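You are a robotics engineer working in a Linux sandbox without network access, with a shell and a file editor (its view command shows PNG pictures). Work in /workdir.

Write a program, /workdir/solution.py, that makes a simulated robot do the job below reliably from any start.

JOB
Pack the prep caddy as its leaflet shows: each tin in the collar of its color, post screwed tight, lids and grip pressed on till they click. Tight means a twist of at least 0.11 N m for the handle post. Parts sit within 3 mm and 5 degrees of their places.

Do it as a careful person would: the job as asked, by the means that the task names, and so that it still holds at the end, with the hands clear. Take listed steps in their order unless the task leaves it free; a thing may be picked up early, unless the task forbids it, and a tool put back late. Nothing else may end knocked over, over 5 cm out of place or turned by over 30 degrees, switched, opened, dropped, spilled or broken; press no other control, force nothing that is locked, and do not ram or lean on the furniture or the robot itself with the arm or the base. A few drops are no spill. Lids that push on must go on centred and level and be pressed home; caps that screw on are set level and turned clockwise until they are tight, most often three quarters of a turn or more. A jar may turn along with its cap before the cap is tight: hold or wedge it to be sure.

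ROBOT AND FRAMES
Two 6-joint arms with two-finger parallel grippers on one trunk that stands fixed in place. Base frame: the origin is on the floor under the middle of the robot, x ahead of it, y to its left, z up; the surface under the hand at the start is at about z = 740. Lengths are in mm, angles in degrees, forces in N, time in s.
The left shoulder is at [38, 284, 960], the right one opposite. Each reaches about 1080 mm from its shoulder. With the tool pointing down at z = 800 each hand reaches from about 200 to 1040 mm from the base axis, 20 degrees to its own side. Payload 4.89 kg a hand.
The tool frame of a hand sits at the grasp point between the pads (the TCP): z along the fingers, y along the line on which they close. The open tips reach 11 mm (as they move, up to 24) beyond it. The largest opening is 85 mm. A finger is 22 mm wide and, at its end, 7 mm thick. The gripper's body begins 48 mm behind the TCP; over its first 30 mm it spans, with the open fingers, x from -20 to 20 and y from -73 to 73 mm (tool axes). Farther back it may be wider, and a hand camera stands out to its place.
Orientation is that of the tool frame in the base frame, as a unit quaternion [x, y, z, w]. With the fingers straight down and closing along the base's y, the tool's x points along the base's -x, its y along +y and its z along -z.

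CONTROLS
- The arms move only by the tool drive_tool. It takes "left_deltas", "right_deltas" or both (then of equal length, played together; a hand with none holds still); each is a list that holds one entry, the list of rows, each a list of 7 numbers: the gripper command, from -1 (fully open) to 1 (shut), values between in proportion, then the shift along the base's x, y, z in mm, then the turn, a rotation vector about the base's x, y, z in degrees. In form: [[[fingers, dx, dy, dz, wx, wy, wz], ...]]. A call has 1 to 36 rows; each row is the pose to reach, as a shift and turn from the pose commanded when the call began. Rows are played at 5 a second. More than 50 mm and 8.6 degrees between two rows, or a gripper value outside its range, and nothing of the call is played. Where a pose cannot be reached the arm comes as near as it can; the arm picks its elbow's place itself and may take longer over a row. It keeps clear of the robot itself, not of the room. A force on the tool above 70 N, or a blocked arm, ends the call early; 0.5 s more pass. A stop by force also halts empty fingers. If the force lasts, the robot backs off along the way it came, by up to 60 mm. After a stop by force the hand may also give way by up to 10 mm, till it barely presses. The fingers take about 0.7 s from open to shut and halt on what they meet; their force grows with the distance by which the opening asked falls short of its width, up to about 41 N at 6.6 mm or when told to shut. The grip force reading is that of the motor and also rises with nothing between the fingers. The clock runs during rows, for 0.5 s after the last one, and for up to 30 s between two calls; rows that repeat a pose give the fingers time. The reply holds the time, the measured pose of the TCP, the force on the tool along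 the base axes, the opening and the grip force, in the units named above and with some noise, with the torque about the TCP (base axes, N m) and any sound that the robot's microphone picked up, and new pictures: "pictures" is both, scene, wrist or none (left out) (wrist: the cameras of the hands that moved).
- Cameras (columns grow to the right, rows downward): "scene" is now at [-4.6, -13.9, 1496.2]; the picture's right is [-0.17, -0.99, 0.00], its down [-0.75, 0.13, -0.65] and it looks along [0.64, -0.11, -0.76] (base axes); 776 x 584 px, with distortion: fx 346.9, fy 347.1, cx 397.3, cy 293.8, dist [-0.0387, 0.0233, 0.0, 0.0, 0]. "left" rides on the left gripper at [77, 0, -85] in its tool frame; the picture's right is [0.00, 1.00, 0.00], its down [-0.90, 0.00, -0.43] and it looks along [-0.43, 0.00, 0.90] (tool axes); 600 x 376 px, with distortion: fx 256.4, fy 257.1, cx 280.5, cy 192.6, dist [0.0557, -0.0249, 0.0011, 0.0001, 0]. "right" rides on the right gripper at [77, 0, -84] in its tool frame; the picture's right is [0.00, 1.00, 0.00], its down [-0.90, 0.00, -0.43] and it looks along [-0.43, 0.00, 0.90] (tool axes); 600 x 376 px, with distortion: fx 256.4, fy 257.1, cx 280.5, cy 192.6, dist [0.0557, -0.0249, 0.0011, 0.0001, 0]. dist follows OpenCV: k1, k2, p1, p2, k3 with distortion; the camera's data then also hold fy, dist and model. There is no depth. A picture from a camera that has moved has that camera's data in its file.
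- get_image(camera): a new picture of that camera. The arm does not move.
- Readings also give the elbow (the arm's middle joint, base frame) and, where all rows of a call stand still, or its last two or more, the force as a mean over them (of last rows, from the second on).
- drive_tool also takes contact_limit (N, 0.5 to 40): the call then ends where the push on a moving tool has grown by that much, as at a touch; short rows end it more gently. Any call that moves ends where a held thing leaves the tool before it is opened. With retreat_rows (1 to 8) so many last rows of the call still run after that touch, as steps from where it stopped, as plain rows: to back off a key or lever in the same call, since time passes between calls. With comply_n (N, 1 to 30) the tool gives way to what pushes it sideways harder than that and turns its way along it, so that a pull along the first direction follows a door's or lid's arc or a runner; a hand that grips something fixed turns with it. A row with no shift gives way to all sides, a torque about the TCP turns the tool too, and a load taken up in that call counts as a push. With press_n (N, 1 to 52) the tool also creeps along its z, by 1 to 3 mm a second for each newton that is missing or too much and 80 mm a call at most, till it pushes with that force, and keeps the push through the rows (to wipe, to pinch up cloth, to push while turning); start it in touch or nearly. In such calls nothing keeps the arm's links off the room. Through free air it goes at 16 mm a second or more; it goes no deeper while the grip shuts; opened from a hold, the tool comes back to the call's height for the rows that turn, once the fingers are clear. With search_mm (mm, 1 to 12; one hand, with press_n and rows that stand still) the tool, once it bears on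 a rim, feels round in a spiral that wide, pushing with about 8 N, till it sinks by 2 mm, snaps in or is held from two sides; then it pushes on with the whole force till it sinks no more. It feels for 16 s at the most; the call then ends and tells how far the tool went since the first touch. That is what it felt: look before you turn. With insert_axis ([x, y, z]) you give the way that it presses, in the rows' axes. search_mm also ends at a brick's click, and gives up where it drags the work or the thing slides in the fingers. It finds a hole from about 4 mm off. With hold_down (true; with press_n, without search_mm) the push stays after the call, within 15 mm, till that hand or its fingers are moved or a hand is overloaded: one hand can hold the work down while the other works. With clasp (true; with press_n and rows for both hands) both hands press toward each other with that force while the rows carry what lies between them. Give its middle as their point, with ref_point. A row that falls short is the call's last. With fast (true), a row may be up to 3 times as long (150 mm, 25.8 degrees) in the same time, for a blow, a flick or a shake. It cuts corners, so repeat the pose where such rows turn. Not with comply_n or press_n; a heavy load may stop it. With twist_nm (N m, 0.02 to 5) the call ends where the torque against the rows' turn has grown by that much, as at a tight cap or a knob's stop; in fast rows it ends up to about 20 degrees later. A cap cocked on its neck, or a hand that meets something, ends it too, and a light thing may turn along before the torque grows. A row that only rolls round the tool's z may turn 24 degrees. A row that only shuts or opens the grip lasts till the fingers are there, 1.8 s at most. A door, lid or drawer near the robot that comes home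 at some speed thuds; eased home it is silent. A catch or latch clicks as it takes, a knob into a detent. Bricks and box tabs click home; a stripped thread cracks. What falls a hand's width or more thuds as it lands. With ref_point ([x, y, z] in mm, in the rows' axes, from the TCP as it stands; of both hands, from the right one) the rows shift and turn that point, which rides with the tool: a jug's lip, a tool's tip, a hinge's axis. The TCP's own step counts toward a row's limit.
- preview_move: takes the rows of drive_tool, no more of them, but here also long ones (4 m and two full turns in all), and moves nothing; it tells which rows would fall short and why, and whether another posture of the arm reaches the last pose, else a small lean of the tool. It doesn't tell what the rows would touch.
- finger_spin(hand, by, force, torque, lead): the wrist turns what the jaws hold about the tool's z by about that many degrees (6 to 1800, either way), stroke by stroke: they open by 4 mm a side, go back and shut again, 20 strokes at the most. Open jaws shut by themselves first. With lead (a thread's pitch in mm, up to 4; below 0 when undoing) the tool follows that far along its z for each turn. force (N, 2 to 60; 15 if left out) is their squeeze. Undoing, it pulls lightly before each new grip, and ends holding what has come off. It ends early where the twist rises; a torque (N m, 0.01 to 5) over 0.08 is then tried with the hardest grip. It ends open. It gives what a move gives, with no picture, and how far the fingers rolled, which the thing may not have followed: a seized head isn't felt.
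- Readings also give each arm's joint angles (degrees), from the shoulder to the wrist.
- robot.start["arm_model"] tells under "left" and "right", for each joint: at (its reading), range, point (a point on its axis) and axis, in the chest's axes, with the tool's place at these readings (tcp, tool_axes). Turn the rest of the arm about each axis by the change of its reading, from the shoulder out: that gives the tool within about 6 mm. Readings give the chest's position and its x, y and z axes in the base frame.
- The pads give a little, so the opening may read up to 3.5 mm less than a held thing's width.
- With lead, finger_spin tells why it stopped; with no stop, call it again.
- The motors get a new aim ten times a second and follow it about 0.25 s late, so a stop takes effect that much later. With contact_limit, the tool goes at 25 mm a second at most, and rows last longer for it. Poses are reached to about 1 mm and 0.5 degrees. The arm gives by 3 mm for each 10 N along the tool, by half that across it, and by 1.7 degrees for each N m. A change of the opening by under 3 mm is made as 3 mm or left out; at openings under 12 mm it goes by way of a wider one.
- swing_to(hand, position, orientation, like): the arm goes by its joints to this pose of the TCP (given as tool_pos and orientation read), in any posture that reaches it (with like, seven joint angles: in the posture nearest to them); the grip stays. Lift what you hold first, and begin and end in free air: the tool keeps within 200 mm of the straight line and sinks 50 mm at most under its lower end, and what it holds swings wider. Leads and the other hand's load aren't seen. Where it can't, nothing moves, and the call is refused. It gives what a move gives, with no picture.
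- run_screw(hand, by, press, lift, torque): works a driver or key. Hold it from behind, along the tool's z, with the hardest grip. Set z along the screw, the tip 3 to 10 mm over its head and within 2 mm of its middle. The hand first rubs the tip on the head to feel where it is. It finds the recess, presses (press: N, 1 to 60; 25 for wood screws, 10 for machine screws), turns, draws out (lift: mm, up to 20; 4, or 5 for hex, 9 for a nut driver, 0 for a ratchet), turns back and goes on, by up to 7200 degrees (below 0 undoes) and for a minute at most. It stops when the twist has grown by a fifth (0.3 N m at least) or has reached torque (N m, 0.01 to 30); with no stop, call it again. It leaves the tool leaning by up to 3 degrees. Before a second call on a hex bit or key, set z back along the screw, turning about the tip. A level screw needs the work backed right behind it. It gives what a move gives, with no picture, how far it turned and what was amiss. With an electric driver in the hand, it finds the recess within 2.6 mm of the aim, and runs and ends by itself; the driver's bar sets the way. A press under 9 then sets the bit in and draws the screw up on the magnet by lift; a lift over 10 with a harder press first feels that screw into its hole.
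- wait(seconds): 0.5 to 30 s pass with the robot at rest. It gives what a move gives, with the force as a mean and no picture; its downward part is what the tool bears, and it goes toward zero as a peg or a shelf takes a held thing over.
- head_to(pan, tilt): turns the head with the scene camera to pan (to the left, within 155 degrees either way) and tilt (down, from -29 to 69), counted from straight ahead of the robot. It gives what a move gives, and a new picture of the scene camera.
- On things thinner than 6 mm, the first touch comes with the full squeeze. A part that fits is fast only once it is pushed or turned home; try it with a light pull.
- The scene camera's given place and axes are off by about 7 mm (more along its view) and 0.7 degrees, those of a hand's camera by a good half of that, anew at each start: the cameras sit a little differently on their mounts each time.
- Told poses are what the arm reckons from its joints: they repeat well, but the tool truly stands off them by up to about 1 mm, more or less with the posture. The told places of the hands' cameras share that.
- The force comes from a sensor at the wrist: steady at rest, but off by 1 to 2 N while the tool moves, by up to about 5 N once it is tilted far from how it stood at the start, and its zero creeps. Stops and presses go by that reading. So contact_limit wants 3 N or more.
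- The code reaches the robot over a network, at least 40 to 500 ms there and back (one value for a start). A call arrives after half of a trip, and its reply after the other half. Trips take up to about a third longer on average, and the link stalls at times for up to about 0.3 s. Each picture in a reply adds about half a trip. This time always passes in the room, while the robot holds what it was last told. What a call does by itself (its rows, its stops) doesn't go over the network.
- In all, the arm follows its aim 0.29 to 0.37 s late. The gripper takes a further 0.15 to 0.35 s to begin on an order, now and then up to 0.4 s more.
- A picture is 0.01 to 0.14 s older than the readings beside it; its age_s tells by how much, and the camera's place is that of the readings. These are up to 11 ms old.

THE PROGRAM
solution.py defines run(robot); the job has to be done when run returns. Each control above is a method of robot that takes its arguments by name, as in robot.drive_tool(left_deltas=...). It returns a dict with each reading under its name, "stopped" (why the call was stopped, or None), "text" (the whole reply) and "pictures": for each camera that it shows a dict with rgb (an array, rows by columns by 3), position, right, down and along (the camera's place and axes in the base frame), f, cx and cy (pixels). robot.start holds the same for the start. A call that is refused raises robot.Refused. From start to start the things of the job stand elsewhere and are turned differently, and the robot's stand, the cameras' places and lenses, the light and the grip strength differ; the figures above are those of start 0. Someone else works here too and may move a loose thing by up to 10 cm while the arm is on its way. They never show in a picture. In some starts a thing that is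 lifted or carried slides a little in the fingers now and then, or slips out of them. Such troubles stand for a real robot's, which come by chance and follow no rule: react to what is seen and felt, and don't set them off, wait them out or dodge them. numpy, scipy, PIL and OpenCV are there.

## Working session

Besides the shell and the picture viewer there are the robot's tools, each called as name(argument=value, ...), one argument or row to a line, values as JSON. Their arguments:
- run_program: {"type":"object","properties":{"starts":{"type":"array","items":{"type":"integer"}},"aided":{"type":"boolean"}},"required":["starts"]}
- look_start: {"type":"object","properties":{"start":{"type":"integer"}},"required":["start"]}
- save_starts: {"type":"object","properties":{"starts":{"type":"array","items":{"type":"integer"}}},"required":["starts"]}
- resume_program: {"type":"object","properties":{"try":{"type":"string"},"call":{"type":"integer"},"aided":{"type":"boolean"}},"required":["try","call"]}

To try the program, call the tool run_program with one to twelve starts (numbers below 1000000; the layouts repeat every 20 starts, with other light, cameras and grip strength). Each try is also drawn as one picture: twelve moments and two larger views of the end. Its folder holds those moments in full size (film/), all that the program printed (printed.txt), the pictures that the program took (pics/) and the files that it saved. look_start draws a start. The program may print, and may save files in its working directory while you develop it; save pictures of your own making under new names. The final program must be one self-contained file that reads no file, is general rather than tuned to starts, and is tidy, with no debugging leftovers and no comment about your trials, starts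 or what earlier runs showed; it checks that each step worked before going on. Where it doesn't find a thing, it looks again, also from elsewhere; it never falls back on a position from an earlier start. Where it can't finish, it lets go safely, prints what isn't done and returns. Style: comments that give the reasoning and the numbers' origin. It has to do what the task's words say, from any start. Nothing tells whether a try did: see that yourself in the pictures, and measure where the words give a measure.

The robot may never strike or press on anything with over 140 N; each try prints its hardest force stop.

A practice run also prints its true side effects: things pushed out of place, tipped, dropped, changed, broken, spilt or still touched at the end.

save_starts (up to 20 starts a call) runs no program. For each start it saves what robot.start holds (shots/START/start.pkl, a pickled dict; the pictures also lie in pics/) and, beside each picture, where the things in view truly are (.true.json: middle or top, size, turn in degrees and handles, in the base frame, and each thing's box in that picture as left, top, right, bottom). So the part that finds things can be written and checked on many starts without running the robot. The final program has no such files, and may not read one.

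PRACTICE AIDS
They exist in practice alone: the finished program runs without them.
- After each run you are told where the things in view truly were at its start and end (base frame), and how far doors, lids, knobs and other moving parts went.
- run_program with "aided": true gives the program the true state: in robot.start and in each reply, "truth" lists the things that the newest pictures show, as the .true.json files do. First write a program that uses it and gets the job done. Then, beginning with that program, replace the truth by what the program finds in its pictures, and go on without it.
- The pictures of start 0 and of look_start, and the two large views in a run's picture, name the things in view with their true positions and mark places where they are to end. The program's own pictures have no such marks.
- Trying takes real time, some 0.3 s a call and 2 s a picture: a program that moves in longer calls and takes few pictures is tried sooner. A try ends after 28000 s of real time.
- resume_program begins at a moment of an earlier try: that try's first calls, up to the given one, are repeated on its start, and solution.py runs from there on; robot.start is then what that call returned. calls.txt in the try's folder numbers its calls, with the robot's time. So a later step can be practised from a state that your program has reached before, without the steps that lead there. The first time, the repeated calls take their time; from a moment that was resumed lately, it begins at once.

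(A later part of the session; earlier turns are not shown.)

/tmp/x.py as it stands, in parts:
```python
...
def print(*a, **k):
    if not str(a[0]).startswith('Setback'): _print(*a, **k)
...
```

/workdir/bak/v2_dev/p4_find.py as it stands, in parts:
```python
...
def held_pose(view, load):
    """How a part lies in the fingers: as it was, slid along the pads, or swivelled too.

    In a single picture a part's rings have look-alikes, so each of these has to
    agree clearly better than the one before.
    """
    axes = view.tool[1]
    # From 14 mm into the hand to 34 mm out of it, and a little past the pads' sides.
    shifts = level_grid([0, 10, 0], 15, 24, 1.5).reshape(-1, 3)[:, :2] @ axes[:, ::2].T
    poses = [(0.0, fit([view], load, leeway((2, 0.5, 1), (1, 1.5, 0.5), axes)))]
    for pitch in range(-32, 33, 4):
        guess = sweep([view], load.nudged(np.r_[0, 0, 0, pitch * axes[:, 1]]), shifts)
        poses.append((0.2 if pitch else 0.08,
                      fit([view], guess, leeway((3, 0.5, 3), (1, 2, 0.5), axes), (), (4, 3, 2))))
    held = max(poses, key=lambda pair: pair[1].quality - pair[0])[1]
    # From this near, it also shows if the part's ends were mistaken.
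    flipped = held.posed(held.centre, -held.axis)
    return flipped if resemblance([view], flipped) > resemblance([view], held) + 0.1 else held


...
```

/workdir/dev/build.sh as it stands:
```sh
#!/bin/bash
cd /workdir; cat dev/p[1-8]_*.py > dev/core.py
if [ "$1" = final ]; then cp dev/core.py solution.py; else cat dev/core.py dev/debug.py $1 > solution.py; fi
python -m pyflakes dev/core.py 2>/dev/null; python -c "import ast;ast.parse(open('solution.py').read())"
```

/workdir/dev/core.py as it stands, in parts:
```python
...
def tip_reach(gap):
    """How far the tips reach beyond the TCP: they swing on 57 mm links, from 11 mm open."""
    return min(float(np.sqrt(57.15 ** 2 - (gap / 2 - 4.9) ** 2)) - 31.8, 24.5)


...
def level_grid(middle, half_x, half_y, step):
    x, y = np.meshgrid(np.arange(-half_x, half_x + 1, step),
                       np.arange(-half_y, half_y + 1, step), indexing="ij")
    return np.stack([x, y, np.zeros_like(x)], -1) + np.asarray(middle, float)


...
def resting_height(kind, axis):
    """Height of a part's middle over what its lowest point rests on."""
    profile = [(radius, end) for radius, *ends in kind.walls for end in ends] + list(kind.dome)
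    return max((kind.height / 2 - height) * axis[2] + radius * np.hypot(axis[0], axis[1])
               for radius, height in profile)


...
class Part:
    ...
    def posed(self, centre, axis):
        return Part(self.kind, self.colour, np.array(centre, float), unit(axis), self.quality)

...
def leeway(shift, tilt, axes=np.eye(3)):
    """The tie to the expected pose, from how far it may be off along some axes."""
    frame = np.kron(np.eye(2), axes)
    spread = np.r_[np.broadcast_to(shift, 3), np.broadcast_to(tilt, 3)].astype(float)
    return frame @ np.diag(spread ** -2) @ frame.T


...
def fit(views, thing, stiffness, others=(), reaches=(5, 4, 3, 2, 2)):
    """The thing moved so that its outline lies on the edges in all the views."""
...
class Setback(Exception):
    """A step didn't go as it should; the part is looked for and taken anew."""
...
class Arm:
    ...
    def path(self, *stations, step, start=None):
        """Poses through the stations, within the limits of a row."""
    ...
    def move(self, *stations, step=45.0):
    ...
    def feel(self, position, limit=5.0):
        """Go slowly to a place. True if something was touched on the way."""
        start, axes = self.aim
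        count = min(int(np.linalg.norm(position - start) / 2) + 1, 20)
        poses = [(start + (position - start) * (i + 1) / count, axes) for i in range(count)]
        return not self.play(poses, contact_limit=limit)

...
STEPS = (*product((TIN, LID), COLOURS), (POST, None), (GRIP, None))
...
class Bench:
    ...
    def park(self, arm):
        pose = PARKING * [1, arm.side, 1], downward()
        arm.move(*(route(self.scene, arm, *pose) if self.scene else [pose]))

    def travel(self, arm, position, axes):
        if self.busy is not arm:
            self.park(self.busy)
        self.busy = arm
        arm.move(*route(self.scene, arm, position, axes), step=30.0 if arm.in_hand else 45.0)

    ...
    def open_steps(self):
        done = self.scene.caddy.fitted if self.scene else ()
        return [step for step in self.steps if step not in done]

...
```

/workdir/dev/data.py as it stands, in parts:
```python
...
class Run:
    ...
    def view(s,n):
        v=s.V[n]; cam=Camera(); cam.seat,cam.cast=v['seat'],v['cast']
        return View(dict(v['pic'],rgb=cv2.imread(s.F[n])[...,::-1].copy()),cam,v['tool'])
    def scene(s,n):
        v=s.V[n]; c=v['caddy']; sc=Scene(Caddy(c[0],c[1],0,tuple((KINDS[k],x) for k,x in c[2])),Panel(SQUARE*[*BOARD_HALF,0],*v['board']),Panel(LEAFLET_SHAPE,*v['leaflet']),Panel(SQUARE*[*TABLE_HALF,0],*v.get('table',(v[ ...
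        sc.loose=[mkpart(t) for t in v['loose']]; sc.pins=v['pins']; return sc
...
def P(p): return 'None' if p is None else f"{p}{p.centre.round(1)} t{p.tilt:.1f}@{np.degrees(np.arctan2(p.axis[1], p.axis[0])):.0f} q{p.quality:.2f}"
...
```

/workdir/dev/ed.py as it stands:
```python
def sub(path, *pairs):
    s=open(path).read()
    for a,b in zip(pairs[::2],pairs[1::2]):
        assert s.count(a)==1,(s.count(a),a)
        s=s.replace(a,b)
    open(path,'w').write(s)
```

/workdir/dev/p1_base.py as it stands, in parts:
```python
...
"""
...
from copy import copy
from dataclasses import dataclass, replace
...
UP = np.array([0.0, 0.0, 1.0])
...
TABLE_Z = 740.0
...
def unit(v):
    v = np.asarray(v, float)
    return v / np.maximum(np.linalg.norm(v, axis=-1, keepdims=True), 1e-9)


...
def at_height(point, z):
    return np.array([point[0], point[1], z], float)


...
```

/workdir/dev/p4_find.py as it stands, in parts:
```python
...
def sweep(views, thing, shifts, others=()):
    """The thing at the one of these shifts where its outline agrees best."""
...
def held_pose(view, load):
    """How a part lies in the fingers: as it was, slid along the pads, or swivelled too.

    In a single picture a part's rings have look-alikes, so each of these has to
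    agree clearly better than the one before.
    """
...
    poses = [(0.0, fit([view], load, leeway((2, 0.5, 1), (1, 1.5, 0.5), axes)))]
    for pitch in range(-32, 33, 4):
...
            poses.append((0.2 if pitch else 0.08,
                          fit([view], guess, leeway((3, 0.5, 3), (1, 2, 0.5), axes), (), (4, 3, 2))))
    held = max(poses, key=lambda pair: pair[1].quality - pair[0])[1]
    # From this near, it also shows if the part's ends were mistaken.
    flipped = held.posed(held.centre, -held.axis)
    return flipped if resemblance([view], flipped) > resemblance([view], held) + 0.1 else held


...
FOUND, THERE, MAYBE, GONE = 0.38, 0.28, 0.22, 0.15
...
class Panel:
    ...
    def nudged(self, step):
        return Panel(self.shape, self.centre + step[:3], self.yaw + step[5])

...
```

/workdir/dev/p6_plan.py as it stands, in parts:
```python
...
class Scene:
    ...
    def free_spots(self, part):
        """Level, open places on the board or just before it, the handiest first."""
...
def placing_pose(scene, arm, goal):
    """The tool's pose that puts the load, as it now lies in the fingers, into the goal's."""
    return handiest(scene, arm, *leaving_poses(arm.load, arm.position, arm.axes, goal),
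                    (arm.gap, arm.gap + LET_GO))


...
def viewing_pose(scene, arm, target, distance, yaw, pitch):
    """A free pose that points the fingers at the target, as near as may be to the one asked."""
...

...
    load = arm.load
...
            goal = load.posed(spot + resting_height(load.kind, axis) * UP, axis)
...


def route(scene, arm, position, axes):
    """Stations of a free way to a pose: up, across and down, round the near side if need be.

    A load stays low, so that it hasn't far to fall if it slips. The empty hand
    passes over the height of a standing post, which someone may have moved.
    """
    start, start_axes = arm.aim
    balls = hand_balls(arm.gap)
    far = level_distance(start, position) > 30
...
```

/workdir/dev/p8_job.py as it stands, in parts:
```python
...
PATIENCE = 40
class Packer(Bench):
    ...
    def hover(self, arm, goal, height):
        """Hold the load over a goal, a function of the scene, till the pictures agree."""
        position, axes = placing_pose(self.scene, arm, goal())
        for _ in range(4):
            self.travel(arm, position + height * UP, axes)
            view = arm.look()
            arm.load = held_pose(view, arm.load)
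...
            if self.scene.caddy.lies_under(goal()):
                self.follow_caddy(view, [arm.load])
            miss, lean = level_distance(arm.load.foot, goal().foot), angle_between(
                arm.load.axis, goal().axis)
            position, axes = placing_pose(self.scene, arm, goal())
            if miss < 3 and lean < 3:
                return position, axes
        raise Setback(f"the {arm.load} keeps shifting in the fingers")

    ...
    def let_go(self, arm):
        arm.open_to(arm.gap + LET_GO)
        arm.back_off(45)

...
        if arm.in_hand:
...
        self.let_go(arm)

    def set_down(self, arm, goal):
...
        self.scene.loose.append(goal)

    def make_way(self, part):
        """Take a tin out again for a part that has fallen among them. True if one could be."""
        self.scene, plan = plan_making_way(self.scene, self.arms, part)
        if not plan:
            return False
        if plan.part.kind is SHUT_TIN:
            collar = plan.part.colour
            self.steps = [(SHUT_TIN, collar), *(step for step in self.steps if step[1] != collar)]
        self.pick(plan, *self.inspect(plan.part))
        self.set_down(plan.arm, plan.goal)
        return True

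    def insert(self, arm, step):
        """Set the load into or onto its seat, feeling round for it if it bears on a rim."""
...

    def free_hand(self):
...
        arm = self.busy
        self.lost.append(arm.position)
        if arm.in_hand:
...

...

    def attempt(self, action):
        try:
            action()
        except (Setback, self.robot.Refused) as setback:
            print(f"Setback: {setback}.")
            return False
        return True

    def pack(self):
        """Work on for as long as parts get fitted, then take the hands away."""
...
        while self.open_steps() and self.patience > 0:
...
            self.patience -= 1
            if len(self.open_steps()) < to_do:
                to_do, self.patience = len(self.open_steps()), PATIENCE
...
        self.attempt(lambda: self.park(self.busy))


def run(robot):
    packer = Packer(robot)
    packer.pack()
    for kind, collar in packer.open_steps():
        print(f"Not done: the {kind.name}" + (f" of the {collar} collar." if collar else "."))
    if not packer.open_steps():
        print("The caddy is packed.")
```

View /tmp/a.png

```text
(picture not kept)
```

```bash
cd /workdir && python - <<'E'
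import sys; sys.path.insert(0,'dev')
from ed import sub
s=open('dev/p4_find.py').read(); a=s.index('    axes = view.tool[1]'); b=s.index('    # From this near, it also')
open('dev/p4_find.py','w').write(s[:a]+'''    position, axes, gap = view.tool
    shifts = level_grid([0, 0, 0], 18, 54, 1.5).reshape(-1, 3)[:, :2] @ axes[:, ::2].T
    poses = [(0.0, fit([view], load, leeway((2, 0.5, 1), (1, 1.5, 0.5), axes)))]
    for pitch in range(-32, 33, 4):
        guess = load.nudged(np.r_[0, 0, 0, pitch * axes[:, 1]])
        spine = guess.foot + np.linspace(0, load.kind.height, 9)[:, None] * guess.axis
        x, _, z = np.moveaxis((spine + shifts[:, None] - position) @ axes, -1, 0)
        # Its axis passes between the fingers, or just by their edges, and not through the palm.
        between = ((abs(x) < 18) & (z < tip_reach(gap) + 6)).any(1) & (z.min(1) > -70)
        if between.any():
            guess = sweep([view], guess, shifts[between])
            poses.append((0.2 if pitch else 0.08,
                          fit([view], guess, leeway((3, 0.5, 3), (1, 2, 0.5), axes), (), (4, 3, 2))))
    held = max(poses, key=lambda pair: pair[1].quality - pair[0])[1]
'''+s[b:])
s=open('dev/p8_job.py').read(); a=s.index('    def free_hand'); b=s.index('    def attempt')
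s=s[:a]+'''    def free_hand(self):
        """After a setback: put what is still held down in the open, and get the fingers clear."""
        arm = self.busy
        self.lost.append(arm.position)
        if arm.in_hand:
            self.travel(arm, *unloading_pose(self.scene, arm))
        self.drop_off()

    def drop_off(self):
        self.lost.append(self.busy.position)
        self.leave(self.busy)

'''+s[b:]
a=s.index('    def set_down'); b=s.index('    def make_way')
s=s[:a]+'''    def leave(self, arm):
        """Go down with a load till it or the fingers meet something, and let go."""
        if arm.in_hand:
            arm.feel(at_height(arm.aim[0], TABLE_Z))
        self.let_go(arm)

    def set_down(self, arm, goal):
        position, axes = self.hover(arm, lambda: goal, 25)
        arm.move((position + 10 * UP, axes), step=12.0)
        self.leave(arm)
        self.scene.loose.append(goal)

'''+s[b:]
a=s.index('        to_do, smooth = '); b=s.index('\n\ndef run(')
s=s[:a]+'''        to_do, setbacks = len(STEPS), 0
        while self.open_steps() and self.patience > 0:
            # Each setback in a row calls for a plainer way out.
            action = (self.advance, self.free_hand, self.drop_off)[min(setbacks, 2)]
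            setbacks = 0 if self.attempt(action if self.ready else self.set_up) else setbacks + 1
            self.patience -= 1
            if len(self.open_steps()) < to_do:
                to_do, self.patience = len(self.open_steps()), PATIENCE
        if setbacks and not self.attempt(self.free_hand):
            self.attempt(self.drop_off)
        self.attempt(lambda: self.park(self.busy))
'''+s[b:]
open('dev/p8_job.py','w').write(s)
sub('dev/p8_job.py','''            arm.load = held_pose(view, arm.load)
''','''            arm.load = held_pose(view, arm.load)
            if arm.load.quality < MAYBE:
                raise Setback(f"it can't be seen how the {arm.load} lies in the fingers")
''')
sub('dev/p6_plan.py','''def route(scene, arm''','''def unloading_pose(scene, arm):
    """A pose over a free place: with the load level if the hand allows, else as it comes."""
    load = arm.load
    spots = scene.free_spots(load)
    for axis, spot in product((UP, -UP, unit(at_height(load.axis, 0) + 1e-6)), spots):
        with suppress(Setback):
            goal = load.posed(spot + resting_height(load.kind, axis) * UP, axis)
            position, axes = placing_pose(scene, arm, goal)
            return position + 40 * UP, axes
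    return next(filter(None, (viewing_pose(scene, arm, spot, 130, 0, 0) for spot in spots)), arm.aim)


def route(scene, arm''')
sub('dev/p1_base.py','from copy import copy','from contextlib import suppress\nfrom copy import copy')
E
sed -i 's/drop_off/unload_here/g' dev/p8_job.py; dev/build.sh; cat > dev/tload.py <<'E'
# held parts against the truth
from data import *
E={}
for d in sorted(glob.glob('runs/01*'))[int(sys.argv[1])::2]:
    r=Run(d[5:]); L=open(d+'/log.txt').read()
    for i,n in enumerate(n for n,v in r.V.items() if v['load'] and v['truth'] and v['where'][-1]=='hover'):
        import re; m=re.search(rf'\[{n} \d+s\]   load .* slid \[(.*)\] ([\d.]+)',L)
        if not m or (max(abs(float(x)) for x in m.group(1).split())<2 and i%5) or ('018_start53' in d and n>223): continue
        v=r.view(n); l=r.load(n); h=held_pose(v,l)
        T=[t for t in r.V[n]['truth'] if l.kind.name in t['name']]
        if not T: continue
        t=min(T,key=lambda t:np.linalg.norm(t['centre']-v.tool[0])); e=np.linalg.norm(t['centre']-h.centre); E.setdefault(l.kind.name,[]).append((e,h.quality))
        if e>2.8 or abs(t['tilt']-h.tilt)>4 or h.quality<0.4 or np.linalg.norm(h.centre-l.centre)>14: print(d[5:],n,P(h),(t['centre']-h.centre).round(),t['tilt'],((h.centre-l.centre)@v.tool[1]).round())
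print({k:(len(x),np.median(x,0).round(2)) for k,x in E.items()})
E
export OMP_NUM_THREADS=1; (timeout 575 python dev/tload.py 0 & timeout 575 python dev/tload.py 1; wait)
```

```text
016_start53 428 post[618.9   3.2 820.5] t11.2@7 q0.63 [-3. -0.  4.] 10 [ 5. -1. 30.]
016_start58 114 red tin[824.8 -84.2 796.6] t0.2@-0 q0.71 [1. 1. 0.] 1 [ 3.  0. 21.]
016_start58 788 grip[ 563.  -147.6  785.1] t0.2@-176 q0.29 [ 8. -0. -3.] 48 [ 8. -0. -4.]
018_start53 223 lid[677.8 -35.1 873.1] t2.0@168 q0.72 [-2.  0.  3.] 6 [ -0.  -0. -39.]
{'tin': (26, array([0.88, 0.77])), 'lid': (17, array([1.29, 0.69])), 'post': (10, array([1.11, 0.71])), 'grip': (2, array([4.59, 0.4 ]))}
010_start41 65 yellow tin[702.8  68.6 794.5] t1.0@19 q0.64 [-1. -1.  0.] 0 [-0.  0. 22.]
010_start41 73 yellow tin[533.8 105.4 780.5] t2.1@179 q0.69 [ 1. -0. -8.] 19 [-11.   0.   4.]
010_start41 75 yellow tin[524.  105.  788.5] t0.2@55 q0.60 [ 0. -1. -4.] 12 [-0. -0.  0.]
011_start40 101 purple tin[420.3 172.3 779.9] t179.6@80 q0.78 [1. 1. 8.] 178 [-5. -0.  7.]
011_start46 140 purple tin[466.5 194.7 779.1] t173.2@-177 q0.82 [ 5. -1. 10.] 180 [-4.  0.  9.]
012_start42 410 lid[ 852.5 -393.2  798.2] t90.4@119 q0.73 [-1. -2.  5.] 90 [-3. -0.  5.]
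012_start42 429 lid[ 832.8 -373.5  798.2] t90.2@120 q0.70 [ 0. -1.  5.] 90 [-3. -0.  5.]
012_start42 449 lid[ 832.6 -373.   798.4] t90.1@120 q0.71 [-1. -2.  5.] 90 [-3.  0.  5.]
012_start42 469 lid[ 832.7 -373.6  798.4] t90.4@120 q0.72 [-1. -1.  5.] 90 [-3.  0.  5.]
012_start42 489 lid[ 832.9 -372.9  798.3] t90.5@120 q0.70 [-1. -2.  5.] 90 [-3. -0.  5.]
012_start42 509 lid[ 832.7 -373.5  798.5] t90.8@120 q0.72 [-1. -1.  5.] 90 [-3.  0.  5.]
012_start42 529 lid[763.9 -31.2 830.9] t2.0@-1 q0.68 [-12.   0.   3.] 180 [-5.  0. 11.]
012_start42 531 lid[734.8 -22.1 834.3] t0.8@104 q0.61 [-2.  1.  2.] 178 [ 11.  -0. -16.]
012_start42 596 lid[711.  124.  798.2] t90.5@-120 q0.72 [-0.  1.  5.] 90 [-3.  0.  5.]
012_start42 616 lid[690.6 123.9 797.4] t90.3@-120 q0.69 [0. 1. 6.] 90 [-3.  0.  5.]
012_start42 636 lid[691.1 123.8 798.1] t90.5@-120 q0.72 [1. 1. 5.] 90 [-3.  0.  5.]
012_start42 656 lid[691.  124.  797.7] t90.7@-120 q0.69 [ 1. -0.  4.] 90 [-3.  0.  5.]
{'tin': (37, array([1.05, 0.78])), 'lid': (31, array([1.47, 0.69])), 'grip': (2, array([0.73, 0.53])), 'post': (7, array([0.71, 0.71]))}
```

```bash
cd /workdir && cat dev/build.sh && wc -l dev/p*.py solution.py && dev/build.sh && python -c "import ast;ast.parse(open('solution.py').read())" && ls runs | tail -5
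```

```text
#!/bin/bash
cd /workdir; cat dev/p[1-8]_*.py > dev/core.py
if [ "$1" = final ]; then cp dev/core.py solution.py; else cat dev/core.py dev/debug.py $1 > solution.py; fi
python -m pyflakes dev/core.py 2>/dev/null; python -c "import ast;ast.parse(open('solution.py').read())"
    91 dev/p1_base.py
   126 dev/p2_view.py
   370 dev/p3_fit.py
   321 dev/p4_find.py
   219 dev/p5_arm.py
   402 dev/p6_plan.py
   211 dev/p7_look.py
   280 dev/p8_job.py
  2086 solution.py
  4106 total
016_start58
017_start48
017_start53
018_start48
018_start53
```

```bash
cd /workdir && cat dev/p8_job.py
```

```text
# ---------------------------------------------------------------- the job

# How far above its seat a part can first touch (collar, tin's rim, stud, peg),
# and how far above it the part rests until it is pressed or screwed home.
LEAD_IN = {TIN: 12.0, SHUT_TIN: 12.0, LID: 9.0, POST: 14.0, GRIP: 11.0}
RESTS = {TIN: 0.0, SHUT_TIN: 0.0, LID: 1.2, POST: 4.2, GRIP: 1.3}
PUSHES = (25, 40, 52)    # push fits take up to 45 N; 52 is the most that the tool gives
TIGHT = 0.18             # N m: the job's 0.11, with room for the sensor's error
THREAD_PITCH = 1.25      # that of an 8 mm stud
# Turns of work for one part. It takes two if all goes well, two more to turn it
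# over, two for each setback, and three for each tin that has to make way for it.
PATIENCE = 40


class Packer(Bench):
    """Takes the parts one by one and fits them."""

    def __init__(self, robot):
        super().__init__(robot)
        self.patience = PATIENCE

    def choose(self):
        """The next step and a part for it.

        What has fallen on the caddy goes first, as it is in the way; then the
        easy ones, which makes room for the others.
        """
        caddy = self.scene.caddy
        pairs = [(step, part) for step, part in product(self.open_steps(), self.scene.loose)
                 if (part.kind, part.colour) == (step[0], colour_of(*step))
                 and (step in self.next_steps() or caddy.lies_under(part))]
        if not pairs:
            # Three searches of the whole table are enough.
            self.patience -= PATIENCE // 3
            self.lost.append(caddy.centre)
            raise Setback(f"a {self.next_steps()[0][0].name} is nowhere to be seen")

        def effort(pair):
            part = pair[1]
            free = self.scene.from_things(part.centre, part) - part.kind.radius
            way = level_distance(part.centre, caddy.centre)
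            return not caddy.lies_under(part), part.tilt + 2 * max(40 - free, 0) + 0.02 * way
        return min(pairs, key=effort)

    def push_clear(self, part):
        """Slide a part that the fingers can't get round into the open."""
        arm = self.busy
        position, axes, shift = plan_push(self.scene, arm, part)
        arm.open_to(0)
        self.travel(arm, position + 55 * UP, axes)
        self.lose(part)
        arm.feel(position)
        arm.feel(arm.aim[0] + shift)
        arm.back_off(55)

    def pick(self, plan, part, views):
        """Take a part, after a last look with the tips just clear of it."""
        arm = plan.arm
        reach = (part_balls(part)[:, :3] - plan.position) @ plan.axes[:, 2]
        back = tip_reach(plan.gap) - reach.min() + 12
        arm.open_to(plan.gap)
        self.travel(arm, plan.position - back * plan.axes[:, 2], plan.axes)
        view = arm.look()
        self.review([view], part)
        others = self.scene.things(part)
        seen = settle([*views, view], part, others)
        # Only the newest picture tells whether it is still there.
        seen.quality = agreement([view], seen, others)
        self.update(part, seen)
        shift = seen.centre - plan.part.centre
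        if self.lost or np.linalg.norm(shift) > 4:
            raise Setback("something has been moved")
        position, axes = plan.position + shift, plan.axes
        arm.move((position - (back - 6) * axes[:, 2], axes))
        self.scene.snags.append((position, axes))
        if arm.feel(position) and np.linalg.norm(arm.position - position) > 2.5:
            self.lose(seen)
            raise Setback(f"the fingers met something beside the {part}")
        self.scene.loose.remove(seen)
        arm.grip(seen.posed(seen.centre, plan.part.axis))
        self.scene.snags.pop()
        arm.move((arm.aim[0] + 30 * UP, arm.aim[1]), step=12.0)

    def hover(self, arm, goal, height):
        """Hold the load over a goal, a function of the scene, till the pictures agree."""
        position, axes = placing_pose(self.scene, arm, goal())
        for _ in range(4):
            self.travel(arm, position + height * UP, axes)
            view = arm.look()
            arm.load = held_pose(view, arm.load)
            if arm.load.quality < MAYBE:
                raise Setback(f"it can't be seen how the {arm.load} lies in the fingers")
            if self.scene.caddy.lies_under(goal()):
                self.follow_caddy(view, [arm.load])
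            miss, lean = level_distance(arm.load.foot, goal().foot), angle_between(
                arm.load.axis, goal().axis)
            position, axes = placing_pose(self.scene, arm, goal())
            if miss < 3 and lean < 3:
                return position, axes
        raise Setback(f"the {arm.load} keeps shifting in the fingers")

    def lower(self, arm, position, axes, lead):
        """Feel down till the load rests. Returns how far above the position that is."""
        arm.move((position + (lead + 4) * UP, axes), step=12.0)
        # The arm gives, so aiming 5 mm too deep makes a push of 10 N at most.
        if not (arm.feel(position - 5 * UP) or arm.feel(position - 12 * UP)):
            raise Setback("nothing was met on the way down")
        return arm.position[2] - position[2]

    def let_go(self, arm):
        arm.open_to(arm.gap + LET_GO)
        arm.back_off(45)

    def leave(self, arm):
        """Go down with a load till it or the fingers meet something, and let go."""
        if arm.in_hand:
            arm.feel(at_height(arm.aim[0], TABLE_Z))
        self.let_go(arm)

    def set_down(self, arm, goal):
        position, axes = self.hover(arm, lambda: goal, 25)
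        arm.move((position + 10 * UP, axes), step=12.0)
        self.leave(arm)
        self.scene.loose.append(goal)

    def make_way(self, part):
        """Take a tin out again for a part that has fallen among them. True if one could be."""
        self.scene, plan = plan_making_way(self.scene, self.arms, part)
        if not plan:
            return False
        if plan.part.kind is SHUT_TIN:
            collar = plan.part.colour
            self.steps = [(SHUT_TIN, collar), *(step for step in self.steps if step[1] != collar)]
        self.pick(plan, *self.inspect(plan.part))
        self.set_down(plan.arm, plan.goal)
        return True

    def insert(self, arm, step):
        """Set the load into or onto its seat, feeling round for it if it bears on a rim."""
        kind = step[0]
        arm.clicked = False
        for _ in range(2):
            position, axes = self.hover(arm, lambda: self.scene.caddy.seat(*step),
                                        LEAD_IN[kind] + 14)
            # Halfway between resting in its seat and standing on the rim.
            limit = (RESTS[kind] + LEAD_IN[kind]) / 2 - 1
            if (self.lower(arm, position, axes, LEAD_IN[kind]) < limit
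                    or arm.press(10, search_mm=4) - position[2] < limit or arm.clicked):
                self.scene.loose.append(self.scene.caddy.seat(*step))
                return self.let_go(arm)
        raise Setback(f"the {arm.load} won't go onto its seat")

    def press_home(self, arm, seat):
        """Push on the part's middle with shut fingertips, harder and harder till it clicks.

        A light fit may have clicked as the part was set on. So one that stays
        silent under the hardest push is home too, if it is as low as its seat.
        """
        position, axes = pressing_pose(self.scene, arm, seat.foot + seat.kind.height * UP)
        arm.move((position + 25 * UP, axes), step=20.0)
        arm.open_to(0)
        arm.clicked = False
        # With no lid on it, a tin's filling is met 3.5 mm lower; the bare peg, 24 mm.
        if self.lower(arm, position, axes, 3) < -2.3:
            raise Setback(f"there is no {seat} under the fingertips")
        for force in PUSHES:
            # Giving way sideways keeps the push from dragging the caddy.
            proud = arm.press(force, comply_n=3) - position[2]
            if arm.clicked:
                break
        arm.back_off(45)
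        return arm.clicked or proud < RESTS[seat.kind] / 2

    def screw_home(self, arm, seat):
        """Spin the post down from right above it, till the wrist feels the twist."""
        positions, tools = holding_poses(seat, HOLDS[POST][0], np.zeros(1))
        gap = 2 * POST.radius + LET_GO
        position, axes = handiest(self.scene, arm, positions[0] + RESTS[POST] * UP, tools[0], (gap,))
        arm.move((position + 55 * UP, axes), step=20.0)
        arm.open_to(gap)
        tight = False
        if not arm.feel(position):
            for _ in range(4):
                reply = arm.spin(by=1440, force=30, torque=TIGHT, lead=THREAD_PITCH)
                tight = "rose to the torque" in reply["text"]
                if tight or arm.gap < POST.radius:
                    break
        self.let_go(arm)
        return tight

    def finish(self, step):
        """Make a part fast on its seat; the step counts only if it is then seen there."""
        seat = self.scene.caddy.seat(*step)
        # A hand that leans, or is elsewhere, first finds a free way to above the part.
        if level_distance(self.busy.position, seat.centre) > 25:
            self.look_into(seat)
        arm = self.busy
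        self.scene.loose.remove(self.occupant(seat))
        fasten = {LID: self.press_home, POST: self.screw_home, GRIP: self.press_home}
        if seat.kind in fasten and not fasten[seat.kind](arm, seat):
            raise Setback(f"the {seat} didn't go home")
        view = arm.look()
        self.follow_caddy(view, [seat])
        if seated([view], self.scene.caddy.seat(*step), self.scene.things()) < THERE:
            raise Setback(f"the {seat} doesn't sit in its place")
        self.scene.caddy.fitted += (step,)

    def carry(self, step, part):
        """Bring a part onto its seat, or else a step nearer to that."""
        part, views = self.inspect(part)
        seat = self.scene.caddy.seat(*step)
        plan = plan_moving(self.scene, self.arms, part, seat, step in self.next_steps())
        if plan:
            self.pick(plan, part, views)
            if plan.goal is seat:
                self.insert(plan.arm, step)
            else:
                self.set_down(plan.arm, plan.goal)
        elif not self.make_way(part):
            self.push_clear(part)

    def advance(self):
        """One turn of work: find what is lost, make fast what is on its seat, or carry a part."""
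        if self.lost:
            self.recover()
            if self.missing() and self.open_steps() == [(GRIP, None)]:
                caddy = self.scene.caddy
                grip = hidden_grip(self.watch(self.busy, caddy.centre, WIDE_STANDS), caddy)
                if grip:
                    self.scene.loose.append(grip)
                    self.make_way(grip)
        waiting = [step for step in self.next_steps()
                   if self.occupant(self.scene.caddy.seat(*step))]
        if waiting:
            self.finish(waiting[0])
        else:
            self.carry(*self.choose())

    def free_hand(self):
        """After a setback: put what is still held down in the open, and get the fingers clear."""
        arm = self.busy
        self.lost.append(arm.position)
        if arm.in_hand:
            self.travel(arm, *unloading_pose(self.scene, arm))
        self.unload_here()

    def unload_here(self):
        self.lost.append(self.busy.position)
        self.leave(self.busy)

    def attempt(self, action):
        try:
            action()
        except (Setback, self.robot.Refused) as setback:
            print(f"Setback: {setback}.")
            return False
        return True

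    def pack(self):
        """Work on for as long as parts get fitted, then take the hands away."""
        to_do, setbacks = len(STEPS), 0
        while self.open_steps() and self.patience > 0:
            # Each setback in a row calls for a plainer way out.
            action = (self.advance, self.free_hand, self.unload_here)[min(setbacks, 2)]
            setbacks = 0 if self.attempt(action if self.ready else self.set_up) else setbacks + 1
            self.patience -= 1
            if len(self.open_steps()) < to_do:
                to_do, self.patience = len(self.open_steps()), PATIENCE
        if setbacks and not self.attempt(self.free_hand):
            self.attempt(self.unload_here)
        self.attempt(lambda: self.park(self.busy))


def run(robot):
    packer = Packer(robot)
    packer.pack()
    for kind, collar in packer.open_steps():
        print(f"Not done: the {kind.name}" + (f" of the {collar} collar." if collar else "."))
    if not packer.open_steps():
        print("The caddy is packed.")
```

run_program(
  starts=[62,65,67,69,71,60,63,66],
  aided=true,
)

```text
start 62: the program ran to its end; ended at 913 s after 360 calls; force stops 0; side effects: none; picture: runs/019_start62/film.png
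truly, at the start (base frame, mm): tin of diced onion middle [831.0, 242.0, 775.0], turned 124.0 degrees; tin of diced poblano middle [864.0, 95.0, 775.0], turned 89.0 degrees; tin of diced chile middle [754.0, 215.0, 775.0], turned 97.0 degrees; tin of white beans middle [964.0, 184.0, 763.0], turned -81.0 degrees; tin of minced garlic middle [703.0, 75.0, 775.0], turned -90.0 degrees; window lid middle [626.0, -264.0, 756.0], turned 69.0 degrees; window lid middle [750.0, -336.0, 758.0], turned -164.0 degrees; window lid middle [658.0, -437.0, 758.0], turned -78.0 degrees; window lid middle [896.0, -468.0, 754.0], turned 147.0 degrees; window lid middle [886.0, -370.0, 758.0], turned 40.0 degrees; handle post middle [858.0, -255.0, 806.0], turned -90.0 degrees; ball grip middle [776.0, -264.0, 769.0], turned -68.0 degrees
truly, at the end (base frame, mm): tin of diced onion middle [708.0, -94.0, 791.0], turned 123.0 degrees; tin of diced poblano middle [754.0, -157.0, 791.0], turned 107.0 degrees; tin of diced chile middle [827.0, -133.0, 791.0], turned 97.0 degrees; tin of white beans middle [827.0, -55.0, 791.0], turned 129.0 degrees; tin of minced garlic middle [753.0, -32.0, 791.0], turned -90.0 degrees; window lid middle [753.0, -32.0, 811.0], turned 69.0 degrees; window lid middle [827.0, -133.0, 811.0], turned -164.0 degrees; window lid middle [754.0, -157.0, 811.0], turned -76.0 degrees; window lid middle [827.0, -55.0, 811.0], turned 176.0 degrees; window lid middle [708.0, -94.0, 811.0], turned 40.0 degrees; handle post middle [773.0, -94.0, 823.0], turned -84.0 degrees; ball grip middle [773.0, -94.0, 884.0], turned -68.0 degrees
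Setback: it slipped out of the fingers.
The caddy is packed.

start 65: the program ran to its end; ended at 890 s after 350 calls; force stops 0; side effects: none; picture: runs/019_start65/film.png
truly, at the start (base frame, mm): tin of diced onion middle [604.0, 309.0, 775.0], turned -82.0 degrees; tin of diced poblano middle [656.0, 178.0, 775.0], turned -89.0 degrees; tin of diced chile middle [435.0, 229.0, 763.0], turned 88.0 degrees; tin of white beans middle [717.0, 275.0, 775.0], turned 36.0 degrees; tin of minced garlic middle [570.0, 200.0, 775.0], turned 160.0 degrees; window lid middle [630.0, -323.0, 758.0], turned -56.0 degrees; window lid middle [514.0, -238.0, 758.0], turned -14.0 degrees; window lid middle [705.0, -227.0, 758.0], turned -138.0 degrees; window lid middle [521.0, -343.0, 758.0], turned -76.0 degrees; window lid middle [708.0, -305.0, 758.0], turned -90.0 degrees; handle post middle [708.0, -155.0, 806.0], turned -90.0 degrees; ball grip middle [575.0, -162.0, 769.0], turned -153.0 degrees; prep caddy middle [623.0, 5.0, 767.0], turned -90.0 degrees; bamboo prep board middle [623.0, 5.0, 752.0], turned -90.0 degrees; caddy leaflet middle [868.0, 5.0, 873.0], turned -90.0 degrees
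truly, at the end (base frame, mm): tin of diced onion middle [557.0, 5.0, 791.0], turned -82.0 degrees; tin of diced poblano middle [603.0, -57.0, 791.0], turned -68.0 degrees; tin of diced chile middle [676.0, -34.0, 791.0], turned 131.0 degrees; tin of white beans middle [677.0, 43.0, 791.0], turned 37.0 degrees; tin of minced garlic middle [604.0, 69.0, 791.0], turned 160.0 degrees; window lid middle [676.0, -34.0, 811.0], turned -56.0 degrees; window lid middle [557.0, 5.0, 811.0], turned -14.0 degrees; window lid middle [677.0, 43.0, 811.0], turned -140.0 degrees; window lid middle [603.0, -57.0, 811.0], turned -79.0 degrees; window lid middle [604.0, 69.0, 811.0], turned -90.0 degrees; handle post middle [623.0, 5.0, 823.0], turned -82.0 degrees; ball grip middle [623.0, 5.0, 884.0], turned -153.0 degrees
Setback: the purple tin is no longer where it was.
The caddy is packed.

start 67: the program ran to its end; ended at 1008 s after 393 calls; force stops 0; side effects: none; picture: runs/019_start67/film.png
truly, at the start (base frame, mm): tin of diced onion middle [437.0, 267.0, 764.0], turned -91.0 degrees; tin of diced poblano middle [698.0, 175.0, 775.0], turned -90.0 degrees; tin of diced chile middle [623.0, 245.0, 775.0], turned -90.0 degrees; tin of white beans middle [730.0, 315.0, 775.0], turned -94.0 degrees; tin of minced garlic middle [553.0, 175.0, 775.0], turned -90.0 degrees; window lid middle [585.0, -314.0, 758.0], turned -18.0 degrees; window lid middle [501.0, -303.0, 758.0], turned -25.0 degrees; window lid middle [623.0, -230.0, 758.0], turned -90.0 degrees; window lid middle [665.0, -348.0, 758.0], turned -98.0 degrees; window lid middle [751.0, -327.0, 758.0], turned 177.0 degrees; handle post middle [708.0, -155.0, 806.0], turned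 -90.0 degrees; ball grip middle [713.0, -220.0, 769.0], turned -90.0 degrees; prep caddy middle [623.0, 5.0, 767.0], turned -90.0 degrees; bamboo prep board middle [623.0, 5.0, 752.0], turned -90.0 degrees; caddy leaflet middle [868.0, 5.0, 873.0], turned -90.0 degrees
truly, at the end (base frame, mm): tin of diced onion middle [557.0, 6.0, 791.0], turned -16.0 degrees; tin of diced poblano middle [603.0, -57.0, 791.0], turned -90.0 degrees; tin of diced chile middle [677.0, -33.0, 791.0], turned -95.0 degrees; tin of white beans middle [677.0, 45.0, 791.0], turned -96.0 degrees; tin of minced garlic middle [604.0, 69.0, 791.0], turned -90.0 degrees; window lid middle [677.0, 45.0, 811.0], turned -21.0 degrees; window lid middle [604.0, 69.0, 811.0], turned -25.0 degrees; window lid middle [557.0, 6.0, 811.0], turned -79.0 degrees; window lid middle [677.0, -33.0, 811.0], turned -100.0 degrees; window lid middle [603.0, -57.0, 811.0], turned 176.0 degrees; handle post middle [623.0, 5.0, 823.0], turned -83.0 degrees; ball grip middle [623.0, 5.0, 884.0], turned -90.0 degrees
Setback: it slipped out of the fingers.
Setback: the lid is no longer where it was.
The caddy is packed.

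start 69: the program ran to its end; ended at 975 s after 376 calls; force stops 0; side effects: none; picture: runs/019_start69/film.png
truly, at the start (base frame, mm): tin of diced onion middle [502.0, 274.0, 775.0], turned -180.0 degrees; tin of diced poblano middle [716.0, 157.0, 775.0], turned 36.0 degrees; tin of diced chile middle [633.0, 346.0, 769.0], turned 134.0 degrees; tin of white beans middle [813.0, 314.0, 764.0], turned -96.0 degrees; tin of minced garlic middle [553.0, 125.0, 775.0], turned -90.0 degrees; window lid middle [492.0, -397.0, 756.0], turned 102.0 degrees; window lid middle [499.0, -261.0, 758.0], turned 145.0 degrees; window lid middle [623.0, -280.0, 758.0], turned -90.0 degrees; window lid middle [618.0, -370.0, 758.0], turned -90.0 degrees; window lid middle [707.0, -388.0, 758.0], turned -139.0 degrees; handle post middle [708.0, -205.0, 806.0], turned -90.0 degrees; ball grip middle [713.0, -270.0, 769.0], turned -90.0 degrees; prep caddy middle [623.0, -45.0, 767.0], turned -90.0 degrees; bamboo prep board middle [623.0, -45.0, 752.0], turned -90.0 degrees; caddy leaflet middle [877.0, 18.0, 873.0], turned -92.0 degrees
truly, at the end (base frame, mm): tin of diced onion middle [558.0, -45.0, 791.0], turned -180.0 degrees; tin of diced poblano middle [604.0, -108.0, 791.0], turned 56.0 degrees; tin of diced chile middle [678.0, -83.0, 791.0], turned 74.0 degrees; tin of white beans middle [677.0, -5.0, 791.0], turned -63.0 degrees; tin of minced garlic middle [603.0, 18.0, 791.0], turned -90.0 degrees; window lid middle [603.0, 18.0, 811.0], turned 100.0 degrees; window lid middle [558.0, -45.0, 811.0], turned 151.0 degrees; window lid middle [604.0, -108.0, 811.0], turned -89.0 degrees; window lid middle [678.0, -83.0, 811.0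], turned -98.0 degrees; window lid middle [677.0, -5.0, 811.0], turned -133.0 degrees; handle post middle [623.0, -45.0, 823.0], turned -83.0 degrees; ball grip middle [623.0, -45.0, 884.0], turned -90.0 degrees
Setback: it slipped out of the fingers.
Setback: it slipped out of the fingers.
The caddy is packed.

start 71: the program ran to its end; ended at 925 s after 367 calls; force stops 0; side effects: none; picture: runs/019_start71/film.png
truly, at the start (base frame, mm): tin of diced onion middle [577.0, 284.0, 775.0], turned 125.0 degrees; tin of diced poblano middle [650.0, 119.0, 775.0], turned 50.0 degrees; tin of diced chile middle [531.0, 207.0, 775.0], turned -102.0 degrees; tin of white beans middle [436.0, 287.0, 763.0], turned -86.0 degrees; tin of minced garlic middle [553.0, 125.0, 775.0], turned -90.0 degrees; window lid middle [492.0, -210.0, 758.0], turned -171.0 degrees; window lid middle [623.0, -295.0, 758.0], turned 119.0 degrees; window lid middle [539.0, -399.0, 758.0], turned -15.0 degrees; window lid middle [656.0, -408.0, 758.0], turned 78.0 degrees; window lid middle [744.0, -353.0, 758.0], turned -7.0 degrees; handle post middle [708.0, -205.0, 806.0], turned -90.0 degrees; ball grip middle [713.0, -270.0, 769.0], turned -90.0 degrees; prep caddy middle [623.0, -45.0, 767.0], turned -90.0 degrees; bamboo prep board middle [623.0, -45.0, 752.0], turned -90.0 degrees; caddy leaflet middle [878.0, -53.0, 873.0], turned -92.0 degrees
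truly, at the end (base frame, mm): tin of diced onion middle [558.0, -45.0, 791.0], turned 123.0 degrees; tin of diced poblano middle [603.0, -108.0, 791.0], turned 50.0 degrees; tin of diced chile middle [678.0, -83.0, 791.0], turned -102.0 degrees; tin of white beans middle [677.0, -5.0, 791.0], turned -49.0 degrees; tin of minced garlic middle [603.0, 18.0, 791.0], turned -90.0 degrees; window lid middle [558.0, -45.0, 811.0], turned -166.0 degrees; window lid middle [603.0, -108.0, 811.0], turned 119.0 degrees; window lid middle [677.0, -5.0, 811.0], turned -18.0 degrees; window lid middle [603.0, 18.0, 811.0], turned 78.0 degrees; window lid middle [678.0, -83.0, 811.0], turned -7.0 degrees; handle post middle [623.0, -45.0, 823.0], turned -82.0 degrees; ball grip middle [623.0, -45.0, 884.0], turned -89.0 degrees
Setback: it slipped out of the fingers.
Setback: it slipped out of the fingers.
The caddy is packed.

start 60: the program ran to its end; ended at 807 s after 317 calls; force stops 0; side effects: none; picture: runs/019_start60/film.png
truly, at the start (base frame, mm): tin of diced onion middle [542.0, 223.0, 775.0], turned 20.0 degrees; tin of diced poblano middle [649.0, 117.0, 775.0], turned 137.0 degrees; tin of diced chile middle [623.0, 195.0, 775.0], turned -90.0 degrees; tin of white beans middle [756.0, 285.0, 775.0], turned -37.0 degrees; tin of minced garlic middle [553.0, 125.0, 775.0], turned -90.0 degrees; window lid middle [468.0, -233.0, 754.0], turned 174.0 degrees; window lid middle [474.0, -369.0, 755.0], turned -16.0 degrees; window lid middle [623.0, -280.0, 758.0], turned -90.0 degrees; window lid middle [558.0, -428.0, 754.0], turned 82.0 degrees; window lid middle [671.0, -365.0, 758.0], turned -34.0 degrees; handle post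 middle [708.0, -205.0, 806.0], turned -90.0 degrees; ball grip middle [713.0, -270.0, 769.0], turned -90.0 degrees; prep caddy middle [623.0, -45.0, 767.0], turned -90.0 degrees; bamboo prep board middle [623.0, -45.0, 752.0], turned -90.0 degrees; caddy leaflet middle [883.0, -30.0, 873.0], turned -90.0 degrees
truly, at the end (base frame, mm): tin of diced onion middle [558.0, -44.0, 791.0], turned 20.0 degrees; tin of diced poblano middle [604.0, -107.0, 791.0], turned 137.0 degrees; tin of diced chile middle [677.0, -83.0, 791.0], turned -90.0 degrees; tin of white beans middle [677.0, -5.0, 791.0], turned -38.0 degrees; tin of minced garlic middle [603.0, 19.0, 791.0], turned -90.0 degrees; window lid middle [677.0, -83.0, 811.0], turned 174.0 degrees; window lid middle [603.0, 19.0, 811.0], turned -15.0 degrees; window lid middle [558.0, -44.0, 811.0], turned -90.0 degrees; window lid middle [677.0, -5.0, 811.0], turned 36.0 degrees; window lid middle [604.0, -107.0, 811.0], turned -34.0 degrees; handle post middle [623.0, -45.0, 823.0], turned -84.0 degrees; ball grip middle [623.0, -45.0, 884.0], turned -90.0 degrees
The caddy is packed.

start 63: the program ran to its end; ended at 831 s after 332 calls; force stops 0; side effects: none; picture: runs/019_start63/film.png
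truly, at the start (base frame, mm): tin of diced onion middle [576.0, 347.0, 769.0], turned -89.0 degrees; tin of diced poblano middle [690.0, 146.0, 775.0], turned -77.0 degrees; tin of diced chile middle [687.0, 344.0, 769.0], turned -24.0 degrees; tin of white beans middle [720.0, 222.0, 775.0], turned 31.0 degrees; tin of minced garlic middle [569.0, 159.0, 775.0], turned -73.0 degrees; window lid middle [521.0, -200.0, 758.0], turned -178.0 degrees; window lid middle [489.0, -377.0, 758.0], turned -92.0 degrees; window lid middle [774.0, -361.0, 754.0], turned -63.0 degrees; window lid middle [630.0, -303.0, 758.0], turned 118.0 degrees; window lid middle [692.0, -383.0, 758.0], turned -176.0 degrees; handle post middle [708.0, -205.0, 806.0], turned -90.0 degrees; ball grip middle [653.0, -202.0, 769.0], turned 34.0 degrees; prep caddy middle [623.0, -45.0, 767.0], turned -90.0 degrees; bamboo prep board middle [623.0, -45.0, 752.0], turned -90.0 degrees; caddy leaflet middle [881.0, -88.0, 873.0], turned -91.0 degrees
truly, at the end (base frame, mm): tin of diced onion middle [557.0, -45.0, 791.0], turned -89.0 degrees; tin of diced poblano middle [603.0, -106.0, 791.0], turned -60.0 degrees; tin of diced chile middle [677.0, -84.0, 791.0], turned -25.0 degrees; tin of white beans middle [677.0, -6.0, 791.0], turned 31.0 degrees; tin of minced garlic middle [603.0, 19.0, 791.0], turned -75.0 degrees; window lid middle [557.0, -45.0, 811.0], turned -178.0 degrees; window lid middle [677.0, -84.0, 811.0], turned -92.0 degrees; window lid middle [603.0, 19.0, 811.0], turned -77.0 degrees; window lid middle [603.0, -106.0, 811.0], turned 120.0 degrees; window lid middle [677.0, -6.0, 811.0], turned -176.0 degrees; handle post middle [623.0, -45.0, 823.0], turned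 -85.0 degrees; ball grip middle [623.0, -45.0, 884.0], turned 34.0 degrees
Setback: the yellow tin is no longer where it was.
The caddy is packed.

start 66: the program ran to its end; ended at 846 s after 326 calls; force stops 0; side effects: none; picture: runs/019_start66/film.png
truly, at the start (base frame, mm): tin of diced onion middle [516.0, 216.0, 770.0], turned -35.0 degrees; tin of diced poblano middle [776.0, 142.0, 775.0], turned -93.0 degrees; tin of diced chile middle [673.0, 195.0, 775.0], turned -90.0 degrees; tin of white beans middle [775.0, 307.0, 775.0], turned -77.0 degrees; tin of minced garlic middle [603.0, 125.0, 775.0], turned -90.0 degrees; window lid middle [588.0, -215.0, 758.0], turned -90.0 degrees; window lid middle [527.0, -325.0, 756.0], turned 113.0 degrees; window lid middle [673.0, -280.0, 758.0], turned -90.0 degrees; window lid middle [650.0, -397.0, 758.0], turned -136.0 degrees; window lid middle [734.0, -401.0, 758.0], turned -170.0 degrees; handle post middle [758.0, -205.0, 806.0], turned -90.0 degrees; ball grip middle [735.0, -254.0, 769.0], turned -174.0 degrees; prep caddy middle [673.0, -45.0, 767.0], turned -90.0 degrees; bamboo prep board middle [673.0, -45.0, 752.0], turned -90.0 degrees; caddy leaflet middle [930.0, -27.0, 873.0], turned -89.0 degrees
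truly, at the end (base frame, mm): tin of diced onion middle [607.0, -45.0, 791.0], turned -33.0 degrees; tin of diced poblano middle [653.0, -107.0, 791.0], turned -94.0 degrees; tin of diced chile middle [727.0, -83.0, 791.0], turned -90.0 degrees; tin of white beans middle [727.0, -6.0, 791.0], turned -77.0 degrees; tin of minced garlic middle [653.0, 18.0, 791.0], turned -90.0 degrees; window lid middle [607.0, -45.0, 811.0], turned -90.0 degrees; window lid middle [727.0, -6.0, 811.0], turned 115.0 degrees; window lid middle [653.0, 18.0, 811.0], turned -90.0 degrees; window lid middle [653.0, -107.0, 811.0], turned -136.0 degrees; window lid middle [727.0, -83.0, 811.0], turned -170.0 degrees; handle post middle [673.0, -45.0, 823.0], turned -85.0 degrees; ball grip middle [673.0, -45.0, 884.0], turned -175.0 degrees
Setback: the red tin is no longer where it was.
The caddy is packed.
```

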